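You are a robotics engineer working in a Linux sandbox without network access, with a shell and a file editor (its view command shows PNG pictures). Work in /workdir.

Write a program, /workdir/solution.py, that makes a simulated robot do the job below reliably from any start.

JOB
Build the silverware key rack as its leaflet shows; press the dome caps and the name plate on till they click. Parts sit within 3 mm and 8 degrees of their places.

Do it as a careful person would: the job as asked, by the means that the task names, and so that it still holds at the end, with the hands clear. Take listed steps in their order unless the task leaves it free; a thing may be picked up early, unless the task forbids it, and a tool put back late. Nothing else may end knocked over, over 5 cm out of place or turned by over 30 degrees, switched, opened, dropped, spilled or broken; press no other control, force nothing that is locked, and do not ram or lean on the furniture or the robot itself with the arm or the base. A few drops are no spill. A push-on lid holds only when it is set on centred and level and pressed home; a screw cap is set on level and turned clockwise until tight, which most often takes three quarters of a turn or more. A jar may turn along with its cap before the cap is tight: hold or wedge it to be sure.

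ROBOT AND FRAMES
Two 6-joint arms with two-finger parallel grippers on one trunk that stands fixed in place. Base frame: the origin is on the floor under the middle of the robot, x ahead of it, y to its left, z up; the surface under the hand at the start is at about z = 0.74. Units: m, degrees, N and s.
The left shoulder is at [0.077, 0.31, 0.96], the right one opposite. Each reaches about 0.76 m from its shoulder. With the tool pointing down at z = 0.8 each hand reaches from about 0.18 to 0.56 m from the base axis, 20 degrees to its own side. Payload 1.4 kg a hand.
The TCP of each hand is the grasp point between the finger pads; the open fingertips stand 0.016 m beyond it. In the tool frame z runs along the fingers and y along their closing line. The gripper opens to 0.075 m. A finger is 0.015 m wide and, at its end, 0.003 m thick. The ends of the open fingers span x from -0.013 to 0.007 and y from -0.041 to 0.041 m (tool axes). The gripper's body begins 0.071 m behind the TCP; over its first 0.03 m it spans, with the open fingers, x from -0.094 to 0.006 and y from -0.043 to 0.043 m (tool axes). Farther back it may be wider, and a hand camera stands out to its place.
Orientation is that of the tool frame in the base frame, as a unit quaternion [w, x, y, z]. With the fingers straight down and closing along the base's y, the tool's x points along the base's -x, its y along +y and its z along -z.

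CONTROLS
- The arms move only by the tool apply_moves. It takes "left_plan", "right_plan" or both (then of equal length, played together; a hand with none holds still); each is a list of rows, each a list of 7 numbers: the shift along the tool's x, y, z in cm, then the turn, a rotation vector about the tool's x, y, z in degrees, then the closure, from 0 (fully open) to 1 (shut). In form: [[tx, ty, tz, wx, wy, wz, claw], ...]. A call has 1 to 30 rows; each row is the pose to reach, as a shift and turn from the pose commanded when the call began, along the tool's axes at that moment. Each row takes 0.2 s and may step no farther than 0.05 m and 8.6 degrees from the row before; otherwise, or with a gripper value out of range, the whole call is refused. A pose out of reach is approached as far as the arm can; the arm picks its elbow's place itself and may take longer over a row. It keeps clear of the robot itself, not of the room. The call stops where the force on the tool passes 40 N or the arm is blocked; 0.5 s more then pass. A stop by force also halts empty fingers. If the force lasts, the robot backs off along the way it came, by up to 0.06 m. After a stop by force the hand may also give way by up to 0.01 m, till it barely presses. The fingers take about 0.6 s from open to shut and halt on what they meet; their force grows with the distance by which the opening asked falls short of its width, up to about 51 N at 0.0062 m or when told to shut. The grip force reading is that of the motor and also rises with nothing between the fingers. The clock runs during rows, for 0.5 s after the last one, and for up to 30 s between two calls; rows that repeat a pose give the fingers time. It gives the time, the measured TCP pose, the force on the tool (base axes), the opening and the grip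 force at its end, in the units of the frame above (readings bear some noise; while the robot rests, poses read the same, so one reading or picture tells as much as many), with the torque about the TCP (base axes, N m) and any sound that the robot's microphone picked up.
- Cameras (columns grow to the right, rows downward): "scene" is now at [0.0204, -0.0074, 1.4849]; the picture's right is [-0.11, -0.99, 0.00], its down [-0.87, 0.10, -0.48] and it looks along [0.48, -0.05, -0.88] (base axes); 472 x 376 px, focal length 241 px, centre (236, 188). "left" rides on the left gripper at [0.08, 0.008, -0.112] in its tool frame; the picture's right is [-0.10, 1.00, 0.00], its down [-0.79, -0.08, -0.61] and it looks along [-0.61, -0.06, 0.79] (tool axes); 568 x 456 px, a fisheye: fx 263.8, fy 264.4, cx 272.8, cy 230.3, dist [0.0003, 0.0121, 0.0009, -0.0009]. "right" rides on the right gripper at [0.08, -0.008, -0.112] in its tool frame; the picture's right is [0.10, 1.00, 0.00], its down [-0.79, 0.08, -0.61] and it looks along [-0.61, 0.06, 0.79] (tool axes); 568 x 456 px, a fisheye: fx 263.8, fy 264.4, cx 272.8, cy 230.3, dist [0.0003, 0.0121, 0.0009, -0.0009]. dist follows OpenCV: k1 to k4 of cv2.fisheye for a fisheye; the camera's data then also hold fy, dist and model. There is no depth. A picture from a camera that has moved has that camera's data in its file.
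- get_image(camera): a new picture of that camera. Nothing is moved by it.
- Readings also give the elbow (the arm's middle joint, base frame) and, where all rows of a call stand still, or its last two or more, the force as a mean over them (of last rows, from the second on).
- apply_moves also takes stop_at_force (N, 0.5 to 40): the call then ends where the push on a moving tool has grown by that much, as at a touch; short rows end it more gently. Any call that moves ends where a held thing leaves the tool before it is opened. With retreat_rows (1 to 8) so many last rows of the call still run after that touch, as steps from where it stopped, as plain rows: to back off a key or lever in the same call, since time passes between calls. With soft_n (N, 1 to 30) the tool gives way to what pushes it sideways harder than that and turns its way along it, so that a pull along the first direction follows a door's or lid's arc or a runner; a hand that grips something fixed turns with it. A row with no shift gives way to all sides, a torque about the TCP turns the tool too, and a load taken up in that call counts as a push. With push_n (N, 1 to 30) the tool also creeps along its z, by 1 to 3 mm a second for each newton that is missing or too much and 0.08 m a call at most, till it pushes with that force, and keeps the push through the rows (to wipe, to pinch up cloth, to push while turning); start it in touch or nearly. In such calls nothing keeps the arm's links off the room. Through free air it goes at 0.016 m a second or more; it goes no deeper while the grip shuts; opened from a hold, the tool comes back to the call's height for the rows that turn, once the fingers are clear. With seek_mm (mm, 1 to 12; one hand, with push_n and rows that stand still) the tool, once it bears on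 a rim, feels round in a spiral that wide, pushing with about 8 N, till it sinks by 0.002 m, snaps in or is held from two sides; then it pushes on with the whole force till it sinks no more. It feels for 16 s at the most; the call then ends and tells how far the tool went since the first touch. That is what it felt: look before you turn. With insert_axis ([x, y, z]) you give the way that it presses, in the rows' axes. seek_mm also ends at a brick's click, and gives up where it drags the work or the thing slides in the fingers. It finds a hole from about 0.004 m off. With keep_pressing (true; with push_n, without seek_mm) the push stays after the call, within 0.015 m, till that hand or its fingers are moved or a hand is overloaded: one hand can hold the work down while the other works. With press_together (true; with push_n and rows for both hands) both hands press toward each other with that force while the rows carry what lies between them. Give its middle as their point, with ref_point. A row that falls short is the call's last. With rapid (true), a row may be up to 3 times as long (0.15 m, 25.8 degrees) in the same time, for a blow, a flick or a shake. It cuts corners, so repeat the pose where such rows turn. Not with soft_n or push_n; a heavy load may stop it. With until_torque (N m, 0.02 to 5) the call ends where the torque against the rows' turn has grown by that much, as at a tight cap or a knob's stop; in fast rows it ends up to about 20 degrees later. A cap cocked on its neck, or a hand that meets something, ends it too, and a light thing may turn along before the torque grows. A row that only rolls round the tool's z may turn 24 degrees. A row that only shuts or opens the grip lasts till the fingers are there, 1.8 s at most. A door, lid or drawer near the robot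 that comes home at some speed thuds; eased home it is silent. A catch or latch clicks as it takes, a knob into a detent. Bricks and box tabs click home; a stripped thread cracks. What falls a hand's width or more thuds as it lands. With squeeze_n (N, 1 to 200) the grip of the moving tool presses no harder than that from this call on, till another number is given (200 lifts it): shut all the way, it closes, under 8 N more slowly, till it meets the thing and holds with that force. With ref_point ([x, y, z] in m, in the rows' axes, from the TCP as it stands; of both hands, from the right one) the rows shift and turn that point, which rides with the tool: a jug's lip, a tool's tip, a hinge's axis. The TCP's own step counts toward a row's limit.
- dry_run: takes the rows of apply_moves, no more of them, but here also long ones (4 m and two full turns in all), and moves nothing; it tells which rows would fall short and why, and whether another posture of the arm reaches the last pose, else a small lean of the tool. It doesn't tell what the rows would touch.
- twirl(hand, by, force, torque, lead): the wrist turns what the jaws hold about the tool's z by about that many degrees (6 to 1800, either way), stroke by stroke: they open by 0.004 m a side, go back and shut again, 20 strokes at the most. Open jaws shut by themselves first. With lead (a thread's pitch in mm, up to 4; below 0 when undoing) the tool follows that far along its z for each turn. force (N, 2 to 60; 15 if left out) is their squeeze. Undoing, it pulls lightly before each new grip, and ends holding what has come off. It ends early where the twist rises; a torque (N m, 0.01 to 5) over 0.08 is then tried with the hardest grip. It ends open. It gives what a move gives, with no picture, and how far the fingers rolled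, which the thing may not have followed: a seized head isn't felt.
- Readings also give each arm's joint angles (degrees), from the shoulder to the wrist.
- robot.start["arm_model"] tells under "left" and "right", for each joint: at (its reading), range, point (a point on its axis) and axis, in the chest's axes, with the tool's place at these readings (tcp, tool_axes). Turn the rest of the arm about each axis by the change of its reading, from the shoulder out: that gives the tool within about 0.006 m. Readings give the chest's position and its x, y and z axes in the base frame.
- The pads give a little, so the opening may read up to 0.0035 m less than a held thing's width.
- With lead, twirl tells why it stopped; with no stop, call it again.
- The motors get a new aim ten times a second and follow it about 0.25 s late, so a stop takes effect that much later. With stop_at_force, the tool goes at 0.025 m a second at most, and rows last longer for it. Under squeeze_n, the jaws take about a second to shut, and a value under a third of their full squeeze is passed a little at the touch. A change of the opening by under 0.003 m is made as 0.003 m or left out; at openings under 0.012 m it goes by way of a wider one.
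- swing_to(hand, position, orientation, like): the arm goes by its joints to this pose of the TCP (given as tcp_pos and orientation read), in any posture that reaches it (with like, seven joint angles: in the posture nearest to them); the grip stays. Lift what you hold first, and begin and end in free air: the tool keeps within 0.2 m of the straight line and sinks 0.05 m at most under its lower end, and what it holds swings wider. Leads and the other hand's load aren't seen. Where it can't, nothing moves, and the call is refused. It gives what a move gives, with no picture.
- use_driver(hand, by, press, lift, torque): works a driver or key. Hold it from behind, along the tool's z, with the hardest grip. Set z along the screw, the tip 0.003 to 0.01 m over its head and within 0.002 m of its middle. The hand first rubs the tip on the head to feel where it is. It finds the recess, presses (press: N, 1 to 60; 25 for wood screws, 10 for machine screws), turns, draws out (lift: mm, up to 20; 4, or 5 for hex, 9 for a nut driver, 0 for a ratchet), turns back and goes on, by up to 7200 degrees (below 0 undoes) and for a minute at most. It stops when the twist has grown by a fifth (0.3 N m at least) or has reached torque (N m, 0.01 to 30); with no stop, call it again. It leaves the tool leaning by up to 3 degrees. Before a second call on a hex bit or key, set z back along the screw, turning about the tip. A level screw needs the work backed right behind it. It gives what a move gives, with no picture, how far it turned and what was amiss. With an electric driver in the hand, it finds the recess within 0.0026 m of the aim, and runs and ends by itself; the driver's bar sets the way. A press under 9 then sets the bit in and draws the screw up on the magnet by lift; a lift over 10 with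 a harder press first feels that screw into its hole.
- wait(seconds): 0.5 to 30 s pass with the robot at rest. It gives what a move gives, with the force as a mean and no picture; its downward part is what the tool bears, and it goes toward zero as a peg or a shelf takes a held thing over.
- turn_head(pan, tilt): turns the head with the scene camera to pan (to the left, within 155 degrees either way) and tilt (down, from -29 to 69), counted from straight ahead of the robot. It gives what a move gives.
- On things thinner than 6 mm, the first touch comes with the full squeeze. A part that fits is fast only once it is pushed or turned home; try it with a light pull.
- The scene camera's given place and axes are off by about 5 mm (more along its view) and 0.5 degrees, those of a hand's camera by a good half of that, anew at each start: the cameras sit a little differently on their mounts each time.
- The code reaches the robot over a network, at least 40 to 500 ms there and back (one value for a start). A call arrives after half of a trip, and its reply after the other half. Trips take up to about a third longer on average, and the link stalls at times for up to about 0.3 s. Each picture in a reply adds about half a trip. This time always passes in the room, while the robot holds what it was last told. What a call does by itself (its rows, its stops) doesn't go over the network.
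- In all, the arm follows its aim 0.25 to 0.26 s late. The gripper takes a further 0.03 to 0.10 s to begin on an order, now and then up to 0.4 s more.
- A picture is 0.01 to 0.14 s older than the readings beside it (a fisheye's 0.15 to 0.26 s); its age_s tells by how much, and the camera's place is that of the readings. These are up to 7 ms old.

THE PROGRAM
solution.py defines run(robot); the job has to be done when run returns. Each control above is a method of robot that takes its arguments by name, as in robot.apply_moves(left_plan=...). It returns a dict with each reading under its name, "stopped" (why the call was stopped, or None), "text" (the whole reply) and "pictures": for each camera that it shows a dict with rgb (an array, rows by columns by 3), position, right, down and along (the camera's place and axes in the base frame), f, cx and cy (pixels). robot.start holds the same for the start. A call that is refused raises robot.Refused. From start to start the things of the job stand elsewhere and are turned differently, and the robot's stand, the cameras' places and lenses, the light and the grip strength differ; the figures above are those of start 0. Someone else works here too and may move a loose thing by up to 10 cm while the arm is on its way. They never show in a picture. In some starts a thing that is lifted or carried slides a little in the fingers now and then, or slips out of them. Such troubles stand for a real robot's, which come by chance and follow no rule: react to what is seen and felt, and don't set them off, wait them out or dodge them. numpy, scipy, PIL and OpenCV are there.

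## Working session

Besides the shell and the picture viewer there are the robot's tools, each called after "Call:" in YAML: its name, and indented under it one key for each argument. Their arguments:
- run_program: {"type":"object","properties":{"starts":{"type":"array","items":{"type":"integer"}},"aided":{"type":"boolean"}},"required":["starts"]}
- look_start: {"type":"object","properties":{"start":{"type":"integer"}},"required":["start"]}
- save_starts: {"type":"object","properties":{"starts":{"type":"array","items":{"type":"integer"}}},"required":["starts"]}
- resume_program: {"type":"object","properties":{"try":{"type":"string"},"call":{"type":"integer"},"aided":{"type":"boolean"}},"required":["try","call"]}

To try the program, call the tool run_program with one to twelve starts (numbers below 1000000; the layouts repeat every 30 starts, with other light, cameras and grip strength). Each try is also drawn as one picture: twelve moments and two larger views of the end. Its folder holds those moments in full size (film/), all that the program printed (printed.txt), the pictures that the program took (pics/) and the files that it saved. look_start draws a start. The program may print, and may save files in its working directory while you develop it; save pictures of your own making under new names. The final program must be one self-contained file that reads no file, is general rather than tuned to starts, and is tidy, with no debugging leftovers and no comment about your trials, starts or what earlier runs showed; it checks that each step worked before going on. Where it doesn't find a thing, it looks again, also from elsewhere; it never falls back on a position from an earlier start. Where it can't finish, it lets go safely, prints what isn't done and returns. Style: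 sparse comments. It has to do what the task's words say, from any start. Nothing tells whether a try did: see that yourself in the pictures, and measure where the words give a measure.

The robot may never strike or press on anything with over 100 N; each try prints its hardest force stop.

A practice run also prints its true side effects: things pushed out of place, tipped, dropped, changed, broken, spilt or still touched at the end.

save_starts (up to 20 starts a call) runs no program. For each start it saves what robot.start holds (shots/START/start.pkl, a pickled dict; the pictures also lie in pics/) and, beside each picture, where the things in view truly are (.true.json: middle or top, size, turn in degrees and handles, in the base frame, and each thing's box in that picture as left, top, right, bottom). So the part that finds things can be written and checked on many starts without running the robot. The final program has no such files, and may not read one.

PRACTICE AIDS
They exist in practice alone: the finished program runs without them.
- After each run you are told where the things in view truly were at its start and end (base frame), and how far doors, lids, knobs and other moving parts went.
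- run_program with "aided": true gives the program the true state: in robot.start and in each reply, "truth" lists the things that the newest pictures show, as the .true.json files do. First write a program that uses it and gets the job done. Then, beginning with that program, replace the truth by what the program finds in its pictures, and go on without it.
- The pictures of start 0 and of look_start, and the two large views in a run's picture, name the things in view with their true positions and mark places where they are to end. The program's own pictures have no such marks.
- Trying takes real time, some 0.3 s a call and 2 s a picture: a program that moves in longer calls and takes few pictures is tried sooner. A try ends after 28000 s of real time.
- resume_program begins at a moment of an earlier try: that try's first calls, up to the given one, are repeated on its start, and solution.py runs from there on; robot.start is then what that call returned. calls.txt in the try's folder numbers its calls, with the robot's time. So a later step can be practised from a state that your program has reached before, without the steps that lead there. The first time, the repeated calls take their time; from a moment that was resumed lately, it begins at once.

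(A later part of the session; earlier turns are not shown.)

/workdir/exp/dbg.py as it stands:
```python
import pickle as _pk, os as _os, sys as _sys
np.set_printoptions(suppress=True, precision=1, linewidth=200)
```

```bash
cd /workdir; ls . src dev exp runs; wc -l src/*.py; cat build.py; cat src/a_core.py src/b_shapes.py
```

```text
.:
build.py
dev
exp
pics
runs
shots
solution.py
src
start0

dev:
V10.pkl
V4.pkl
__pycache__
ds.py
k2.py
kin.py
mock.py
mont.py
pf.py
plankviews.pkl
sol.py
t1.py
t10.py
t11.py
t2.py
t3.py
t4.py
t5.py
t6.py
t7.py
t8.py
t9.py
u1.py
u2.py
u3.py
u4.py
u5.py
u6.py
u7.py
v0.py

exp:
data1.py
dbg.py

runs:
003_start4
004_start0
005_start10
005_start4
006_start1
006_start3
007_start1
007_start3
008_start1
008_start3
009_start34
009_start49
010_start52
011_start34
011_start36
011_start38
011_start41
011_start48
011_start49
011_start52
011_start53
011_start57
011_start59

src:
a_core.py
b_shapes.py
c_arm.py
d_world.py
e_see.py
  173 src/a_core.py
  161 src/b_shapes.py
  193 src/c_arm.py
  148 src/d_world.py
  176 src/e_see.py
  851 total
import sys,glob
parts=[f for f in sorted(glob.glob('/workdir/src/[a-y]_*.py'))]
src=''.join(open(f).read() for f in parts)
open('/workdir/dev/sol.py','w').write(src)
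if len(sys.argv)>1:
    if sys.argv[1]!='final': src+='\n\n'+open('/workdir/exp/dbg.py').read()+'\n'+open(f'/workdir/exp/{sys.argv[1]}.py').read()
    open('/workdir/solution.py','w').write(src)
"""Builds the silverware key rack: name plate, two forks, two spoons, four dome caps.

The arms' own readings are degrees off, so every hand picture is first matched to the plank and
the boards. Parts are then found by fitting their outlines, on the table and in the hand.
Lengths are in metres and angles in radians; shapes are written in millimetres.
"""
import itertools

import cv2
import numpy as np
from numpy.linalg import inv, norm
from scipy.spatial.transform import Rotation

MM = 1e-3
DEG = np.pi / 180
TABLE = 0.74
X, Y, Z = np.eye(3)


class Trouble(Exception):
    """A step did not work out."""


# ---------------------------------------------------------------- geometry

def pose(p=(0, 0, 0), w=(0, 0, 0)):
    T = np.eye(4)
    T[:3, :3] = cv2.Rodrigues(np.array(w, float))[0]
    T[:3, 3] = p
    return T


def turn(axis, angle):
    return pose(w=axis * angle)


def apply(T, points):
    return np.asarray(points) @ T[:3, :3].T + T[:3, 3]


def rotvec(R):
    return Rotation.from_matrix(R[:3, :3]).as_rotvec()


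def gap(A, B):
    """Shift and turn, in world axes, that take pose B to pose A."""
    return np.r_[A[:3, 3] - B[:3, 3], rotvec(A[:3, :3] @ B[:3, :3].T)]


def nudge(T, d):
    """Pose T shifted by d[:3] and turned about its own origin by d[3:], in world axes."""
    out = pose(w=d[3:] if len(d) > 3 else (0, 0, 0)) @ T
    out[:3, 3] = T[:3, 3] + d[:3]
    return out


def unit(v):
    return v / (norm(v, axis=-1, keepdims=True) + 1e-12)


def wrap(angle):
    return (angle + np.pi) % (2 * np.pi) - np.pi


def heading(v):
    return np.arctan2(v[1], v[0])


def tilt(T):
    return np.arccos(np.clip(T[2, 2], -1, 1))


def grid(*axes):
    return np.stack(np.meshgrid(*axes, indexing='ij'), -1)


def blur(image, sigma):
    return cv2.GaussianBlur(image, (0, 0), sigma)


# ---------------------------------------------------------------- pictures

class View:
    """A picture with its lens and the camera's pose T."""

    def __init__(self, picture):
        rgb = picture['rgb'].astype(np.float32)
        self.f = np.array([picture['f'], picture.get('fy', picture['f'])])
        self.centre = np.array([picture['cx'], picture['cy']]) - 0.5
        self.dist = picture.get('dist')
        self.T = pose(picture['position'])
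        axes = np.array([picture['right'], picture['down'], picture['along']]).T
        self.T[:3, :3] = Rotation.from_matrix(axes).as_matrix()
        self.rgb = blur(rgb, 0.6)
        log = np.log(blur(rgb, 0.8) + 4)
        self.red = log[..., 0] - log[..., 1]
        self.yellow = log[..., 1] - log[..., 2]
        green = self.red < np.percentile(self.red[rgb.mean(-1) > 40], 20)
        self.brass = float(np.median(self.yellow[green & (rgb.mean(-1) > 40)])) + 0.8
        self.free = np.zeros(rgb.shape[:2], np.float32)
        self.free[3:-3, 3:-3] = 1
        if self.dist is not None:
            rows, cols = np.indices(self.free.shape)
            self.free[np.hypot(cols - self.centre[0], rows - self.centre[1]) > 285] = 0

    @property
    def eye(self):
        return self.T[:3, 3]

    def project(self, points):
        P = (np.asarray(points) - self.eye) @ self.T[:3, :3]
        if self.dist is None:
            return P[..., :2] / P[..., 2:] * self.f + self.centre
        r = np.hypot(P[..., 0], P[..., 1]) + 1e-12
        angle = np.arctan2(r, P[..., 2])
        bent = np.minimum(angle, 1.5) ** 2
        angle = angle * np.polyval([*self.dist[::-1], 1], bent)
        return P[..., :2] * (angle / r)[..., None] * self.f + self.centre

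    def sample(self, image, uv, mode=cv2.INTER_LINEAR):
        at = uv.reshape(-1, uv.shape[-2], 2).astype(np.float32)
        return cv2.remap(image, at, None, mode).reshape(uv.shape[:-1] + image.shape[2:])

    def sees(self, points):
        return self.sample(self.free, self.project(points)) > 0.9

    def hide(self, points, margin=3):
        """Marks the convex body around these points as blocking the view."""
        hull = cv2.convexHull(np.round(self.project(points)).astype(np.int32))
        cv2.fillConvexPoly(self.free, hull, 0)
        cv2.polylines(self.free, [hull], True, 0, 2 * margin)

    def lines(self, points, tangents):
        """Pixels of edge points, their normals, and pixels along the normal per metre moved."""
        uv = self.project(points)
        slope = (self.project(points[:, None] + 1e-5 * np.eye(3)) - uv[:, None]) / 1e-5
        along = unit(np.einsum('nk,nkc->nc', tangents, slope))
        normal = np.c_[-along[:, 1], along[:, 0]]
        return uv, normal, np.einsum('nkc,nc->nk', slope, normal)

    def profile(self, image, uv, normal, steps):
        return self.sample(image, uv[:, None] + steps[..., None] * normal[:, None], cv2.INTER_CUBIC)

    def step_edges(self, image, uv, normal, reach, least, width=3):
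        """Offsets along the normals to where the image falls by at least so much."""
        steps = np.arange(-reach - 3, reach + 3.01, 0.5)
        a = self.profile(image, uv, normal, steps)
        free = self.profile(self.free, uv, normal, steps) > 0.5
        fall = (a[:, :-12] - a[:, 12:] + a[:, 3:-9] - a[:, 9:-3] + a[:, 5:-7] - a[:, 7:-5]) / 2.5
        fall *= free[:, :-12] & free[:, 12:]
        steps = steps[6:-6]
        best = (fall * np.exp(-0.5 * (steps / reach) ** 2)).argmax(1)
        offset = steps[best]
        near = np.arange(-width, width + 0.01, 0.25)
        colour = self.profile(self.rgb, uv, normal, offset[:, None] + near)
        level = np.einsum('nsc,nc->ns', colour, colour[:, :4].mean(1) - colour[:, -4:].mean(1))
        weight = np.maximum(-np.diff(level), 0) ** 2 + 1e-9
        return offset + weight @ (near[1:] - 0.125) / weight.sum(1), fall[np.arange(len(uv)), best] > least

    def any_edges(self, uv, normal, reach):
        """Offsets along the normals to the likeliest change of colour, and how clear it is (0 to 1)."""
        steps = np.arange(-reach - 1, reach + 1.01, 0.25)
        colour = self.profile(self.rgb, uv, normal, steps)
        change = norm(colour[:, 4:] - colour[:, :-4], axis=-1) / (colour[:, 2:-2].mean(-1) + 40)
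        steps = steps[2:-2]
        peak = (change[:, 1:-1] >= change[:, 2:]) & (change[:, 1:-1] > change[:, :-2])
        rating = peak * np.sqrt(change[:, 1:-1]) * np.exp(-(steps[1:-1] / reach) ** 2)
        best = rating.argmax(1) + 1
        a, b, c = [change[np.arange(len(uv)), best + k] for k in (-1, 0, 1)]
        offset = steps[best] + 0.25 * np.clip(0.5 * (a - c) / np.minimum(a - 2 * b + c, -1e-9), -1, 1)
        ends = self.profile(self.rgb, uv + offset[:, None] * normal, normal[:, ::-1] * [1, -1], np.array([-0.5, 0.5]))
        askew = norm(ends[:, 1] - ends[:, 0], axis=-1) / (ends.mean((1, 2)) + 40)
        return offset, peak.any(1) * np.maximum(b ** 2 - 3 * askew ** 2, 0) / (b ** 2 + 0.05 ** 2)


# ---------------------------------------------------------------- shapes

STUDS = [np.array([x, -6, 0]) * MM for x in (-105, -35, 35, 105)]
STUD_HEIGHT = 9 * MM
GUIDE_Y = -44 * MM
PLATE_SEAT = np.array([0, 46, 0]) * MM
PINS = np.array([[*s[:2], 3 * MM, STUD_HEIGHT] for s in STUDS]
                + [[x * MM, PLATE_SEAT[1], 1.95 * MM, 5 * MM] for x in (-48, 48)]
                + [[s[0] + x * MM, GUIDE_Y, 1.75 * MM, 6 * MM] for s in STUDS for x in (-6.2, 6.2)])
SLABS = {'plank': (0.145, 0.065, 0.009), 'hook board': (0.125, 0.065, 0.008), 'trim board': (0.1, 0.065, 0.008)}
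CORNERS = np.array([[1, -1], [1, 1], [-1, 1], [-1, -1]])

FINGER_BACK = np.array([[-9.9, -0.1, 9.2], [-17.6, -0.1, 0.2], [-31.9, 1, -14.8], [-44.7, 1.8, -28.8]]) * MM
FINGER_FRONT = np.array([[6.7, 3.3, 10.2], [6.9, 4.4, 3.2], [6.8, 5.9, -4.8], [6.9, 7, -11.8],
                         [7.2, 9.6, -18.8], [7.1, 15.6, -32.8], [7.1, 20.6, -44.8]]) * MM
FINGER_END = np.array([[x, y, z] for x, z in ((5, 11.2), (2, 15), (-1.5, 16), (-6, 14.5)) for y in (0, 2.7)]) * MM
FINGER_ROOT = np.array([[7, 0, -20], [7, 0, -60], [7, 26, -60], [-72, 0, -60], [-72, 26, -60]]) * MM
PAD = np.array([-1.5, 0, 8]) * MM


def finger(points, side, opening):
    return (points + Y * opening / 2) * [1, side, 1]


def slab_edges(name, eye, step=4 * MM):
    """Clearest edges of a slab (points, tangents, sides): a light board's top, the dark plank's outline."""
    a, b, height = SLABS[name]
    corners = np.c_[CORNERS * [a, b], np.zeros(4)]
    out = []
    for side, (p, q) in enumerate(zip(corners, np.roll(corners, -1, 0))):
        along = unit(q - p)
        t = np.arange(step, norm(q - p) - step / 2, step)
        drop = height if name == 'plank' and (eye - p) @ np.cross(along, Z) > 0 else 0
        out.append((p + t[:, None] * along - drop * Z, np.tile(along, (len(t), 1)), np.full(len(t), side)))
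    return [np.concatenate(part) for part in zip(*out)]


def pin_edges(pins, eye):
    """Flanks of upright pins, given as rows of x, y, radius and height."""
    angle = np.arctan2(eye[1] - pins[:, 1], eye[0] - pins[:, 0])[:, None] + np.array([-90, -90, 90, 90]) * DEG
    radial = np.stack([np.cos(angle), np.sin(angle), 0 * angle], -1)
    points = radial * pins[:, 2, None, None] + pins[:, None, :3] * [1, 1, 0]
    points[..., 2] = np.outer(pins[:, 3], [0.2, 0.55, 0.2, 0.55])
    return points.reshape(-1, 3), np.cross(Z, radial).reshape(-1, 3)


def finger_outline(opening):
    """Points, tangents and weights of the finger edges that show against the background."""
    out = []
    for side in (1, -1):
        for line, count in ((FINGER_BACK, 4), (FINGER_FRONT[::-1], 2)):
            line = finger(line, side, opening)
            out += [(a + (k + 0.5) / count * (b - a), unit(b - a) * side, 1)
                    for a, b in zip(line, line[1:]) for k in range(count)]
        out.append((finger(FINGER_END[:2].mean(0), side, opening), Y, 3))
    return [np.array(part) for part in zip(*out)]


def arc(a, b, start, stop, count, x=0, y=0):
    """Points and tangents, in the plane, of an ellipse's arc between two angles in degrees."""
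    t = (start + (np.arange(count) + 0.5) / count * (stop - start)) * DEG
    return np.c_[x + a * np.cos(t), y + b * np.sin(t), 0 * t], unit(np.c_[-a * np.sin(t), b * np.cos(t), 0 * t])


def stroke(p, q, count):
    p, q = np.array([*p, 0]), np.array([*q, 0])
    return p + (np.arange(count)[:, None] + 0.5) / count * (q - p), np.tile(unit(q - p), (count, 1))


def join(pieces, scale=1):
    points, tangents = [np.vstack(part) for part in zip(*pieces)]
    return points * scale, tangents


class Hook:
    """Origin under the hole, y toward the tip of the head; the handle curls up and back over."""
    THICK = 2.3 * MM
    GRIP = np.array([0, -57, 33]) * MM
    HEAD = np.array([0, -8, 1]) * MM

    def __init__(self, name):
        self.name = name
        if name == 'spoon':
            flat = [arc(18.3, 27.1, -75, 255, 40, y=-0.75)]
        else:
            flat = [arc(13, 16.2, 180, 248, 6, y=-6.7), arc(13, 16.2, 292, 360, 6, y=-6.7),
                    stroke((13, -6), (13, 9), 4), stroke((-13, 9), (-13, -6), 4)]
            for x in (-10.86, -3.62, 3.62, 10.86):
                flat += [stroke((x + 2.25, 10), (x + 1.5, 31), 5), stroke((x - 1.5, 31), (x - 2.25, 10), 5),
                         stroke((x + 1, 33.4), (x - 1, 33.4), 1)]
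            flat += [stroke((x + 1, 8.7), (x - 1, 8.7), 1) for x in (-7.24, 0, 7.24)]
        flat += [arc(3.65, 3.65, 360, 0, 12), stroke((3.6, -48), (3.6, -29), 6), stroke((-3.6, -29), (-3.6, -48), 6)]
        self.flat, self.flat_tangents = join(flat, MM)
        bend = np.r_[np.linspace(0.1, 1, 12), np.ones(6)] * 134 * DEG
        self.along = np.c_[0 * bend, -np.cos(bend), np.sin(bend)]
        self.inward = np.c_[0 * bend, np.sin(bend), np.cos(bend)]
        straight = np.r_[np.zeros(12), np.linspace(1 / 6, 1, 6)] * 13.5
        self.curl = ([0, -47, 18.65] - 17.5 * self.inward + straight[:, None] * self.along) * MM
        self.half = np.interp(np.arange(18), [0, 5, 9, 13, 15, 17], [3.6, 5.2, 6.2, 6.8, 6.6, 4.8]) * MM
        self.body = np.vstack([self.edges(Z)[0], self.edges(-Z)[0]])

    def edges(self, eye):
        """Outline of the face that is turned to the eye."""
        pieces = [(self.flat + Z * self.THICK * (eye[2] > 0), self.flat_tangents)]
        face = np.sign(((eye - self.curl) * self.inward).sum(1))[:, None]
        middle = self.curl + face * self.inward * self.THICK / 2
        pieces += [(middle + np.outer(side * self.half, X), self.along) for side in (1, -1)]
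        pieces.append((middle[-1] + np.outer([-3, -1, 1, 3], X) * MM, np.tile(X, (4, 1))))
        return join(pieces)

    def rests(self):
        """Ways to lie: flat, tipped over a board's edge, on either side, or on its face."""
        return ([np.eye(4)] + [turn(axis, angle * DEG) for axis in (X, Y) for angle in (-18, 18)]
                + [turn(Y, side * 90 * DEG) for side in (1, -1)] + [turn(X, 150 * DEG)])


class Plate:
    """Origin in the middle of the underside, the lettering upright along y."""
    name = 'plate'
    THICK = 4 * MM

    def __init__(self):
        corners = CORNERS * [56, 11]
        outline = [stroke(p, q, n) for p, q, n in zip(corners, np.roll(corners, -1, 0), (7, 28, 7, 28))]
        self.flat, self.tangents = join(outline + [arc(2.5, 2.5, 360, 0, 8, x=x) for x in (-48, 48)], MM)
        self.body = np.vstack([self.flat, self.flat + Z * self.THICK])

    def edges(self, eye):
        return self.flat + Z * self.THICK, self.tangents

    def rests(self):
        return [np.eye(4)]


class Cap:
    """Origin at the mouth of the bore, z toward the dome."""
    name = 'cap'
    RADIUS, SKIRT, DOME, BORE = 9 * MM, 10 * MM, 4 * MM, 3.3 * MM
    MIDDLE = 7 * MM * Z

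    def __init__(self):
        rings = [(self.RADIUS, 0), (self.RADIUS, self.SKIRT), (6 * MM, 13 * MM), (MM, 14 * MM)]
        self.body = np.vstack([arc(r, r, 0, 360, 16)[0] + Z * z for r, z in rings])

    def edges(self, eye):
        """The silhouette."""
        sight = unit(eye - self.MIDDLE)
        across = unit(np.cross(sight, Z + 1e-6 * X))
        t = np.r_[np.arange(5, 180, 12), np.arange(187, 360, 12)] * DEG
        normal = np.outer(np.cos(t), across) + np.outer(np.sin(t), np.cross(sight, across))
        axes = np.array([self.RADIUS, self.RADIUS, self.DOME])
        dome = unit(normal * axes) * axes + self.SKIRT * Z
        points = np.where(normal[:, 2:] > 0, dome, unit(normal * [1, 1, 0]) * self.RADIUS)
        flanks = [(side * across * self.RADIUS + np.outer([0.25, 0.5, 0.75], Z) * self.SKIRT,
                   np.tile(np.cross(sight, side * across), (3, 1))) for side in (1, -1)]
        return join([(points, np.cross(sight, normal))] + flanks)


FORK, SPOON, PLATE, CAP = Hook('fork'), Hook('spoon'), Plate(), Cap()
```

```bash
cd /workdir; cat src/c_arm.py src/d_world.py
```

```text
# ---------------------------------------------------------------- arms

class Chain:
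    """Kinematics of one arm."""
    JOINTS = [0, 1, 3, 4, 5, 6]

    def __init__(self, model, chest):
        self.zero = np.radians(model['at'])[self.JOINTS]
        self.limits = np.radians(model['range'])[self.JOINTS]
        self.points = np.array(model['point'])[self.JOINTS] + chest
        self.axes = unit(np.array(model['axis'])[self.JOINTS])
        self.tool = pose(np.add(model['tcp'], chest))
        self.tool[:3, :3] = Rotation.from_matrix(np.array(model['tool_axes']).T).as_matrix()

    def forward(self, q):
        """Tool pose and Jacobian."""
        R, t, axes, points = np.eye(3), np.zeros(3), [], []
        for axis, point, angle in zip(self.axes, self.points, q - self.zero):
            axes.append(R @ axis)
            points.append(R @ point + t)
            R = R @ cv2.Rodrigues(axis * angle)[0]
            t = points[-1] - R @ point
        T = pose(t)
        T[:3, :3] = R
        T = T @ self.tool
        return T, np.hstack([np.cross(axes, T[:3, 3] - np.array(points)), axes]).T

    def inverse(self, T, q=None):
        """Joint angles for a pose, or None where the arm is too short. Limits are not checked."""
        if q is None:
            swing = heading(T[:3, 3] - self.points[0])
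            q = np.array([-swing, 0.4, 1.6, 1.1, np.pi / 2, wrap(heading(-T[:3, 0]) - swing)])
        weight = np.array([1, 1, 1, 0.2, 0.2, 0.2])
        for _ in range(25):
            now, J = self.forward(q)
            error, J = gap(T, now) * weight, J * weight[:, None]
            if norm(error) < 1e-5:
                return wrap(q)
            step = np.linalg.solve(J.T @ J + 1e-6 * np.eye(6), J.T @ error)
            q = q + step * min(1, 0.5 / np.abs(step).max())
        return None


def tool_pose(position, camera, lean=(0, 0, 0)):
    """Fingers down with the camera toward this heading, then leant by a rotation vector."""
    return pose(position, lean) @ turn(Z, camera) @ turn(X, np.pi)


class Arm:
    """One arm, moved in world poses. `bias` is how far its joints misread, `slack` what remains."""
    FRICTION = np.array([0.45, 1.6, -0.9, 0.8, 0.7, 0.7]) * DEG
    SHAKE = (0.7, 1.4, 1.4, -1.24, -1.24, 1.08, 1.08, -0.92, -0.92, 0.76, 0.76, -0.6, -0.6, 0, 0)

    def __init__(self, robot, side, errors):
        self.robot, self.side = robot, side
        self.bias, self.slack = errors[:6], errors[6:]
        self.sign = 1 if side == 'left' else -1
        self.chain = Chain(robot.start['arm_model'][side], np.array(robot.start['chest position']))
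        self.trim = np.zeros(6)
        self.closure = 0
        self.mount = None
        self.shadows = []
        self.held = None
        self.note(robot.start)
        self.aim = self.q.copy()
        self.seen_at = self.q.copy()

    def note(self, reply):
        self.reply = reply
        self.read = pose(reply[self.side + '_tcp_pos'])
        self.read[:3, :3] = Rotation.from_quat(np.roll(reply[self.side + '_orientation'], -1)).as_matrix()
        angles = np.radians(reply[self.side + '_joint angles'])[Chain.JOINTS]
        exact = self.chain.inverse(self.read, angles)
        self.q = angles if exact is None else exact
        self.opening = reply[self.side + '_grip_width']
        return reply

    def at(self, q):
        return nudge(self.chain.forward(q + self.bias)[0], self.slack)

    @property
    def tool(self):
        return self.at(self.q)

    def solve(self, T, margin=2 * DEG):
        """Joint readings at which the tool is at T, or None out of reach."""
        q = self.chain.inverse(nudge(T, -self.slack))
        if q is None:
            return None
        q = q - self.bias
        low, high = self.chain.limits.T
        return q if np.all((q > low + margin) & (q < high - margin)) and q[2] < 158 * DEG - margin else None

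    def joints(self, T):
        q = self.solve(T, 0)
        if q is None:
            raise Trouble('a place is out of reach')
        return q

    def play(self, path, **options):
        """Runs through joint waypoints, one a row."""
        for first in range(0, len(path), 30):
            chunk = path[first:first + 30]
            start = inv(self.chain.forward(self.aim)[0])
            steps = [start @ self.chain.forward(q)[0] for q in chunk]
            rows = [[*(d[:3, 3] * 100), *(rotvec(d) / DEG), self.closure] for d in steps]
            self.note(self.robot.apply_moves(**{self.side + '_plan': rows}, **options))
            self.aim = chunk[-1].copy()
            if self.reply['stopped']:
                break
        return self.reply

    def ramp(self, start, end, step=0.04):
        """Joint waypoints along which the tool goes straight."""
        A, B = self.chain.forward(start)[0], self.chain.forward(end)[0]
        count = int(max(norm(gap(A, B)[:3]) / step, norm(end - start) / (150 * DEG * step))) + 1
        while True:
            path, poses = [], [A]
            for t in np.arange(1, count + 1) / count:
                q = start + t * (end - start)
                T = self.chain.forward(q)[0]
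                T[:3, 3] = A[:3, 3] + t * (B[:3, 3] - A[:3, 3])
                straight = self.chain.inverse(T, q)
                path.append(q if straight is None or straight[2] > 160 * DEG else straight)
                poses.append(self.chain.forward(path[-1])[0])
            steps = np.array([gap(a, b) for a, b in zip(poses, poses[1:])])
            if norm(steps[:, :3], axis=1).max() < 0.048 and norm(steps[:, 3:], axis=1).max() < 8.3 * DEG:
                return path
            count += 1

    def sync(self):
        """Makes the command known again, in free air, after the robot has changed it by itself."""
        T = self.read
        self.aim = self.q.copy()
        self.note(self.robot.swing_to(
            hand=self.side, position=list(T[:3, 3]), like=list(self.reply[self.side + '_joint angles']),
            orientation=list(np.roll(Rotation.from_matrix(T[:3, :3]).as_quat(), 1))))

    def go(self, *poses, step=0.04, **options):
        path = [self.aim]
        for T in poses:
            path += self.ramp(path[-1], self.joints(T) + self.trim, step)
        return self.play(path[1:] + path[-1:] * 2, **options)

    def settle(self, T, within=1.0 * MM, tries=4):
        """Goes to T exactly: a dying shake leaves each joint in the middle of its friction."""
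        goal = self.joints(T)
        for _ in range(tries):
            aim = goal + self.trim
            shake = [aim + a * self.FRICTION for a in self.SHAKE]
            self.play(self.ramp(self.aim, shake[0], 0.015)[:-1] + shake)
            self.trim += 0.5 * np.clip(goal - self.q, -DEG, DEG)
            miss = gap(T, self.tool)
            if norm(miss * [1, 1, 0.5, 0.05, 0.05, 0.05]) < within:
                break

    def grip(self, opening, **options):
        self.closure = float(np.clip(1 - opening / 0.075, 0, 1))
        return self.play([self.aim] * 3, **options)

    def picture(self):
        view = View(self.robot.get_image(camera=self.side)['pictures'][self.side])
        if self.mount is None:
            self.mount = inv(self.read) @ view.T
        if len(self.shadows) < 3 and self.opening > 0.074:
            self.calibrate(view)
        view.T = self.tool @ self.mount
        for side in (1, -1):
            for body in ((FINGER_END, FINGER_BACK[:3], FINGER_FRONT[:4]),
                         (FINGER_BACK[2:], FINGER_FRONT[3:], FINGER_ROOT)):
                view.hide(apply(self.tool, finger(np.vstack(body), side, self.opening)), 2)
        view.free[305:] = 0
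        return view

    def calibrate(self, view):
        """Finds where the camera truly sits from the outline of the open fingers."""
        self.shadows.append(-np.log(view.rgb.mean(-1) + 8))
        dark = np.min(self.shadows, axis=0)
        points, tangents, weights = finger_outline(self.opening)
        view.T = self.mount
        normal = view.lines(points, tangents)[1]
        shifts = grid(*[np.arange(-n, n + 1) * 1.5 * MM for n in (6, 5, 8)]).reshape(-1, 3)
        uv = view.project(points - shifts[:, None])
        contrast = view.sample(dark, uv - 2 * normal) - view.sample(dark, uv + 2 * normal)
        view.T = nudge(view.T, shifts[(np.clip(contrast, -0.4, 0.4) @ weights).argmax()])
        for scale in (2, 1, 0.5, 0.5):
            uv, normal, slope = view.lines(points, tangents)
            offset, ok = view.step_edges(dark, uv, normal, 3, 0.15)
            weighted = slope.T * weights * ok / (1 + (offset / scale) ** 2)
            view.T = nudge(view.T, -np.linalg.solve(weighted @ slope + 1e4 * np.eye(3), weighted @ offset))
        self.mount = view.T


# ---------------------------------------------------------------- where the plank, boards and hands are

def find_slabs(view):
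    """Finds the plank and the two boards in a picture from the head: (x, y, yaw) by name."""
    cell = 2.5 * MM
    spots = grid(np.arange(0.12, 0.82, cell), np.arange(-0.66, 0.72, cell), [TABLE + 0.01])[:, :, 0]
    uv = view.project(spots)
    free = view.sample(view.free, uv) > 0.9
    red = view.sample(view.red, uv)
    light = np.log(view.sample(view.rgb, uv).mean(-1) + 4)
    middle = free & (np.abs(spots[..., 0] - 0.45) < 0.2) & (np.abs(spots[..., 1]) < 0.4)
    green = middle & (red < np.percentile(red[middle], 50))
    red -= np.median(red[green])
    light -= np.median(light[green])
    wood = np.clip((red - 0.2) / 0.12, -1, 1) * free
    dark = np.clip((0.12 - light) / 0.15, -1, 1)
    found = {}
    for name in SLABS:
        half = np.array(SLABS[name][:2])
        shade = dark if name == 'plank' else -dark
        inner = np.where(free, np.minimum(wood, shade), 0).astype(np.float32)
        outer = np.maximum(wood, -0.5).astype(np.float32)
        offsets = grid(*[np.arange(-70, 71) * cell] * 2)
        best = (-np.inf,)
        for yaw in np.arange(0, np.pi, 3 * DEG):
            out = (np.abs(offsets @ turn(Z, yaw)[:2, :2]) - half).max(-1)
            body = np.where(out < -0.015, 0.25, out < 0).astype(np.float32)
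            rim = ((out > 2 * MM) & (out < 12 * MM)).astype(np.float32)
            score = cv2.filter2D(inner, -1, body / body.sum()) - cv2.filter2D(outer, -1, rim / rim.sum())
            at = np.unravel_index(score.argmax(), score.shape)
            best = max(best, (score[at], *spots[at][:2], yaw))
        if best[0] > 0.55:
            found[name] = np.array(best[1:])
            taken = (np.abs((spots[..., :2] - best[1:3]) @ turn(Z, best[3])[:2, :2]) - half).max(-1) < 3 * MM
            wood[taken] = -1
    return found


class World:
    """Kalman filter over the errors of both arms and the places of the three slabs."""
    SLOT = {'left': slice(0, 12), 'right': slice(12, 24),
            'plank': slice(24, 27), 'hook board': slice(27, 30), 'trim board': slice(30, 33)}
    BIAS = np.array([0.8, 0.8, 1.2, 2.5, 2.5, 3.5]) * DEG
    SLACK = np.array([2.5 * MM] * 3 + [0.6 * DEG] * 3)

    def __init__(self, robot):
        self.x = np.zeros(33)
        self.P = np.diag(np.r_[self.BIAS, self.SLACK, self.BIAS, self.SLACK, np.ones(9)] ** 2)
        self.known = set()
        self.pins = np.zeros(len(PINS), bool)
        self.arms = [Arm(robot, side, self.x[self.SLOT[side]]) for side in ('left', 'right')]

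    def slab(self, name):
        """Pose of the middle of a slab's top."""
        x, y, yaw = self.x[self.SLOT[name]]
        return pose((x, y, TABLE + SLABS[name][2]), Z * yaw)

    def put(self, name, place, shift, angle):
        slot = self.SLOT[name]
        self.x[slot] = place
        self.P[slot] = self.P[:, slot] = 0
        self.loosen(name, shift, angle)
        self.known.add(name)

    def loosen(self, name, shift, angle):
        slot = self.SLOT[name]
        self.P[slot, slot] += np.diag([shift, shift, angle]) ** 2

    def support(self, points):
        """Height of the table or slab under these points."""
        height = np.full(points.shape[:-1], TABLE)
        for name in self.known:
            on = (np.abs(apply(inv(self.slab(name)), points)[..., :2]) < SLABS[name][:2]).all(-1)
            height[on] = TABLE + SLABS[name][2]
        return height

    def age(self, arm):
        """An arm's slack is forgotten as it moves."""
        slack = slice(self.SLOT[arm.side].start + 6, self.SLOT[arm.side].stop)
        keep = 0.96 * np.exp(-norm(arm.q - arm.seen_at) / (25 * DEG))
        arm.seen_at = arm.q.copy()
        self.x[slack] *= keep
        self.P[slack] *= keep
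        self.P[:, slack] *= keep
        self.P[slack, slack] += np.diag(self.SLACK ** 2) * (1 - keep ** 2)
        for name in self.known:
            self.loosen(name, 0.2 * MM, 0.1 * DEG)

    def sight(self, arm, view, name, points, tangents):
        """Which of a slab's edge points show, their pixels and normals, and how the state moves them."""
        T = self.slab(name)
        points, tangents = apply(T, points), tangents @ T[:3, :3].T
        distance = norm(points - view.eye, axis=1)
        shown = view.sees(points) & (distance < 0.4) & (view.eye[2] - points[:, 2] > 0.4 * distance)
        if shown.sum() < 5:
            return None
        points = points[shown]
        uv, normal, slope = view.lines(points, tangents[shown])
        tool, jacobian = arm.chain.forward(arm.q + arm.bias)
        H = np.zeros((len(points), len(self.x)))
        hand = -np.c_[slope, np.cross(points - tool[:3, 3], slope)]
        H[:, self.SLOT[arm.side]] = np.c_[hand @ jacobian, hand]
        H[:, self.SLOT[name]] = np.c_[slope[:, :2], np.cross(points - T[:3, 3], slope)[:, 2]]
        return shown, uv, normal, H

    def register(self, arm, view):
        """Matches a hand picture to the slabs. Returns the points found and sought on each side."""
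        self.age(arm)
        prior, P, information = self.x.copy(), self.P, inv(self.P)
        wood = np.clip(view.red - np.percentile(view.red[view.free > 0], 15), 0.08, 0.36)
        light = 0.3 * np.log(np.maximum(view.rgb @ np.float32([1, -0.25, -0.25]), 0) + 20) + 0.3 * wood
        found, spread = {}, 40
        for level in (40, 30, 20, 12, 8, 5, 4, 3, 3):
            if level > 1.5 * spread + 5:
                continue
            view.T = arm.tool @ arm.mount
            rows, spread = [], 0
            for name in self.known:
                eye = apply(inv(self.slab(name)), view.eye)
                points, tangents, sides = slab_edges(name, eye)
                if seen := self.sight(arm, view, name, points, tangents):
                    shown, uv, normal, H = seen
                    doubt = 3 * np.sqrt(((H @ P) * H).sum(1).max())
                    spread = max(spread, doubt)
                    image = wood if name == 'plank' else light
                    offset, ok = view.step_edges(image, uv, normal, min(level, int(doubt) + 4), 0.09)
                    rows.append((H, offset, ok))
                    hit = ok & (np.abs(offset) < 1.5)
                    found[name] = np.array([[hit[sides[shown] == s].sum(), (sides[shown] == s).sum()]
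                                            for s in range(4)])
                if name == 'plank' and level <= 4 and self.pins.any():
                    if seen := self.sight(arm, view, name, *pin_edges(PINS[self.pins], eye)):
                        offset, ok = view.step_edges(view.yellow, *seen[1:3], 2, 0.12, 1.75)
                        rows.append((seen[3], offset, 2 * ok))
            if not rows:
                break
            H, offset, ok = [np.concatenate(part) for part in zip(*rows)]
            scale, step = max(level / 3, 1), np.zeros(len(self.x))
            for _ in range(4):
                weight = ok / (1 + ((offset - H @ step) / scale) ** 2) ** 2 / (2 * scale) ** 2
                total = information + H.T @ (H * weight[:, None])
                step = np.linalg.solve(total, H.T @ (weight * offset) + information @ (prior - self.x))
            self.x += step
            self.P = inv(total)
        view.T = arm.tool @ arm.mount
        return found
```

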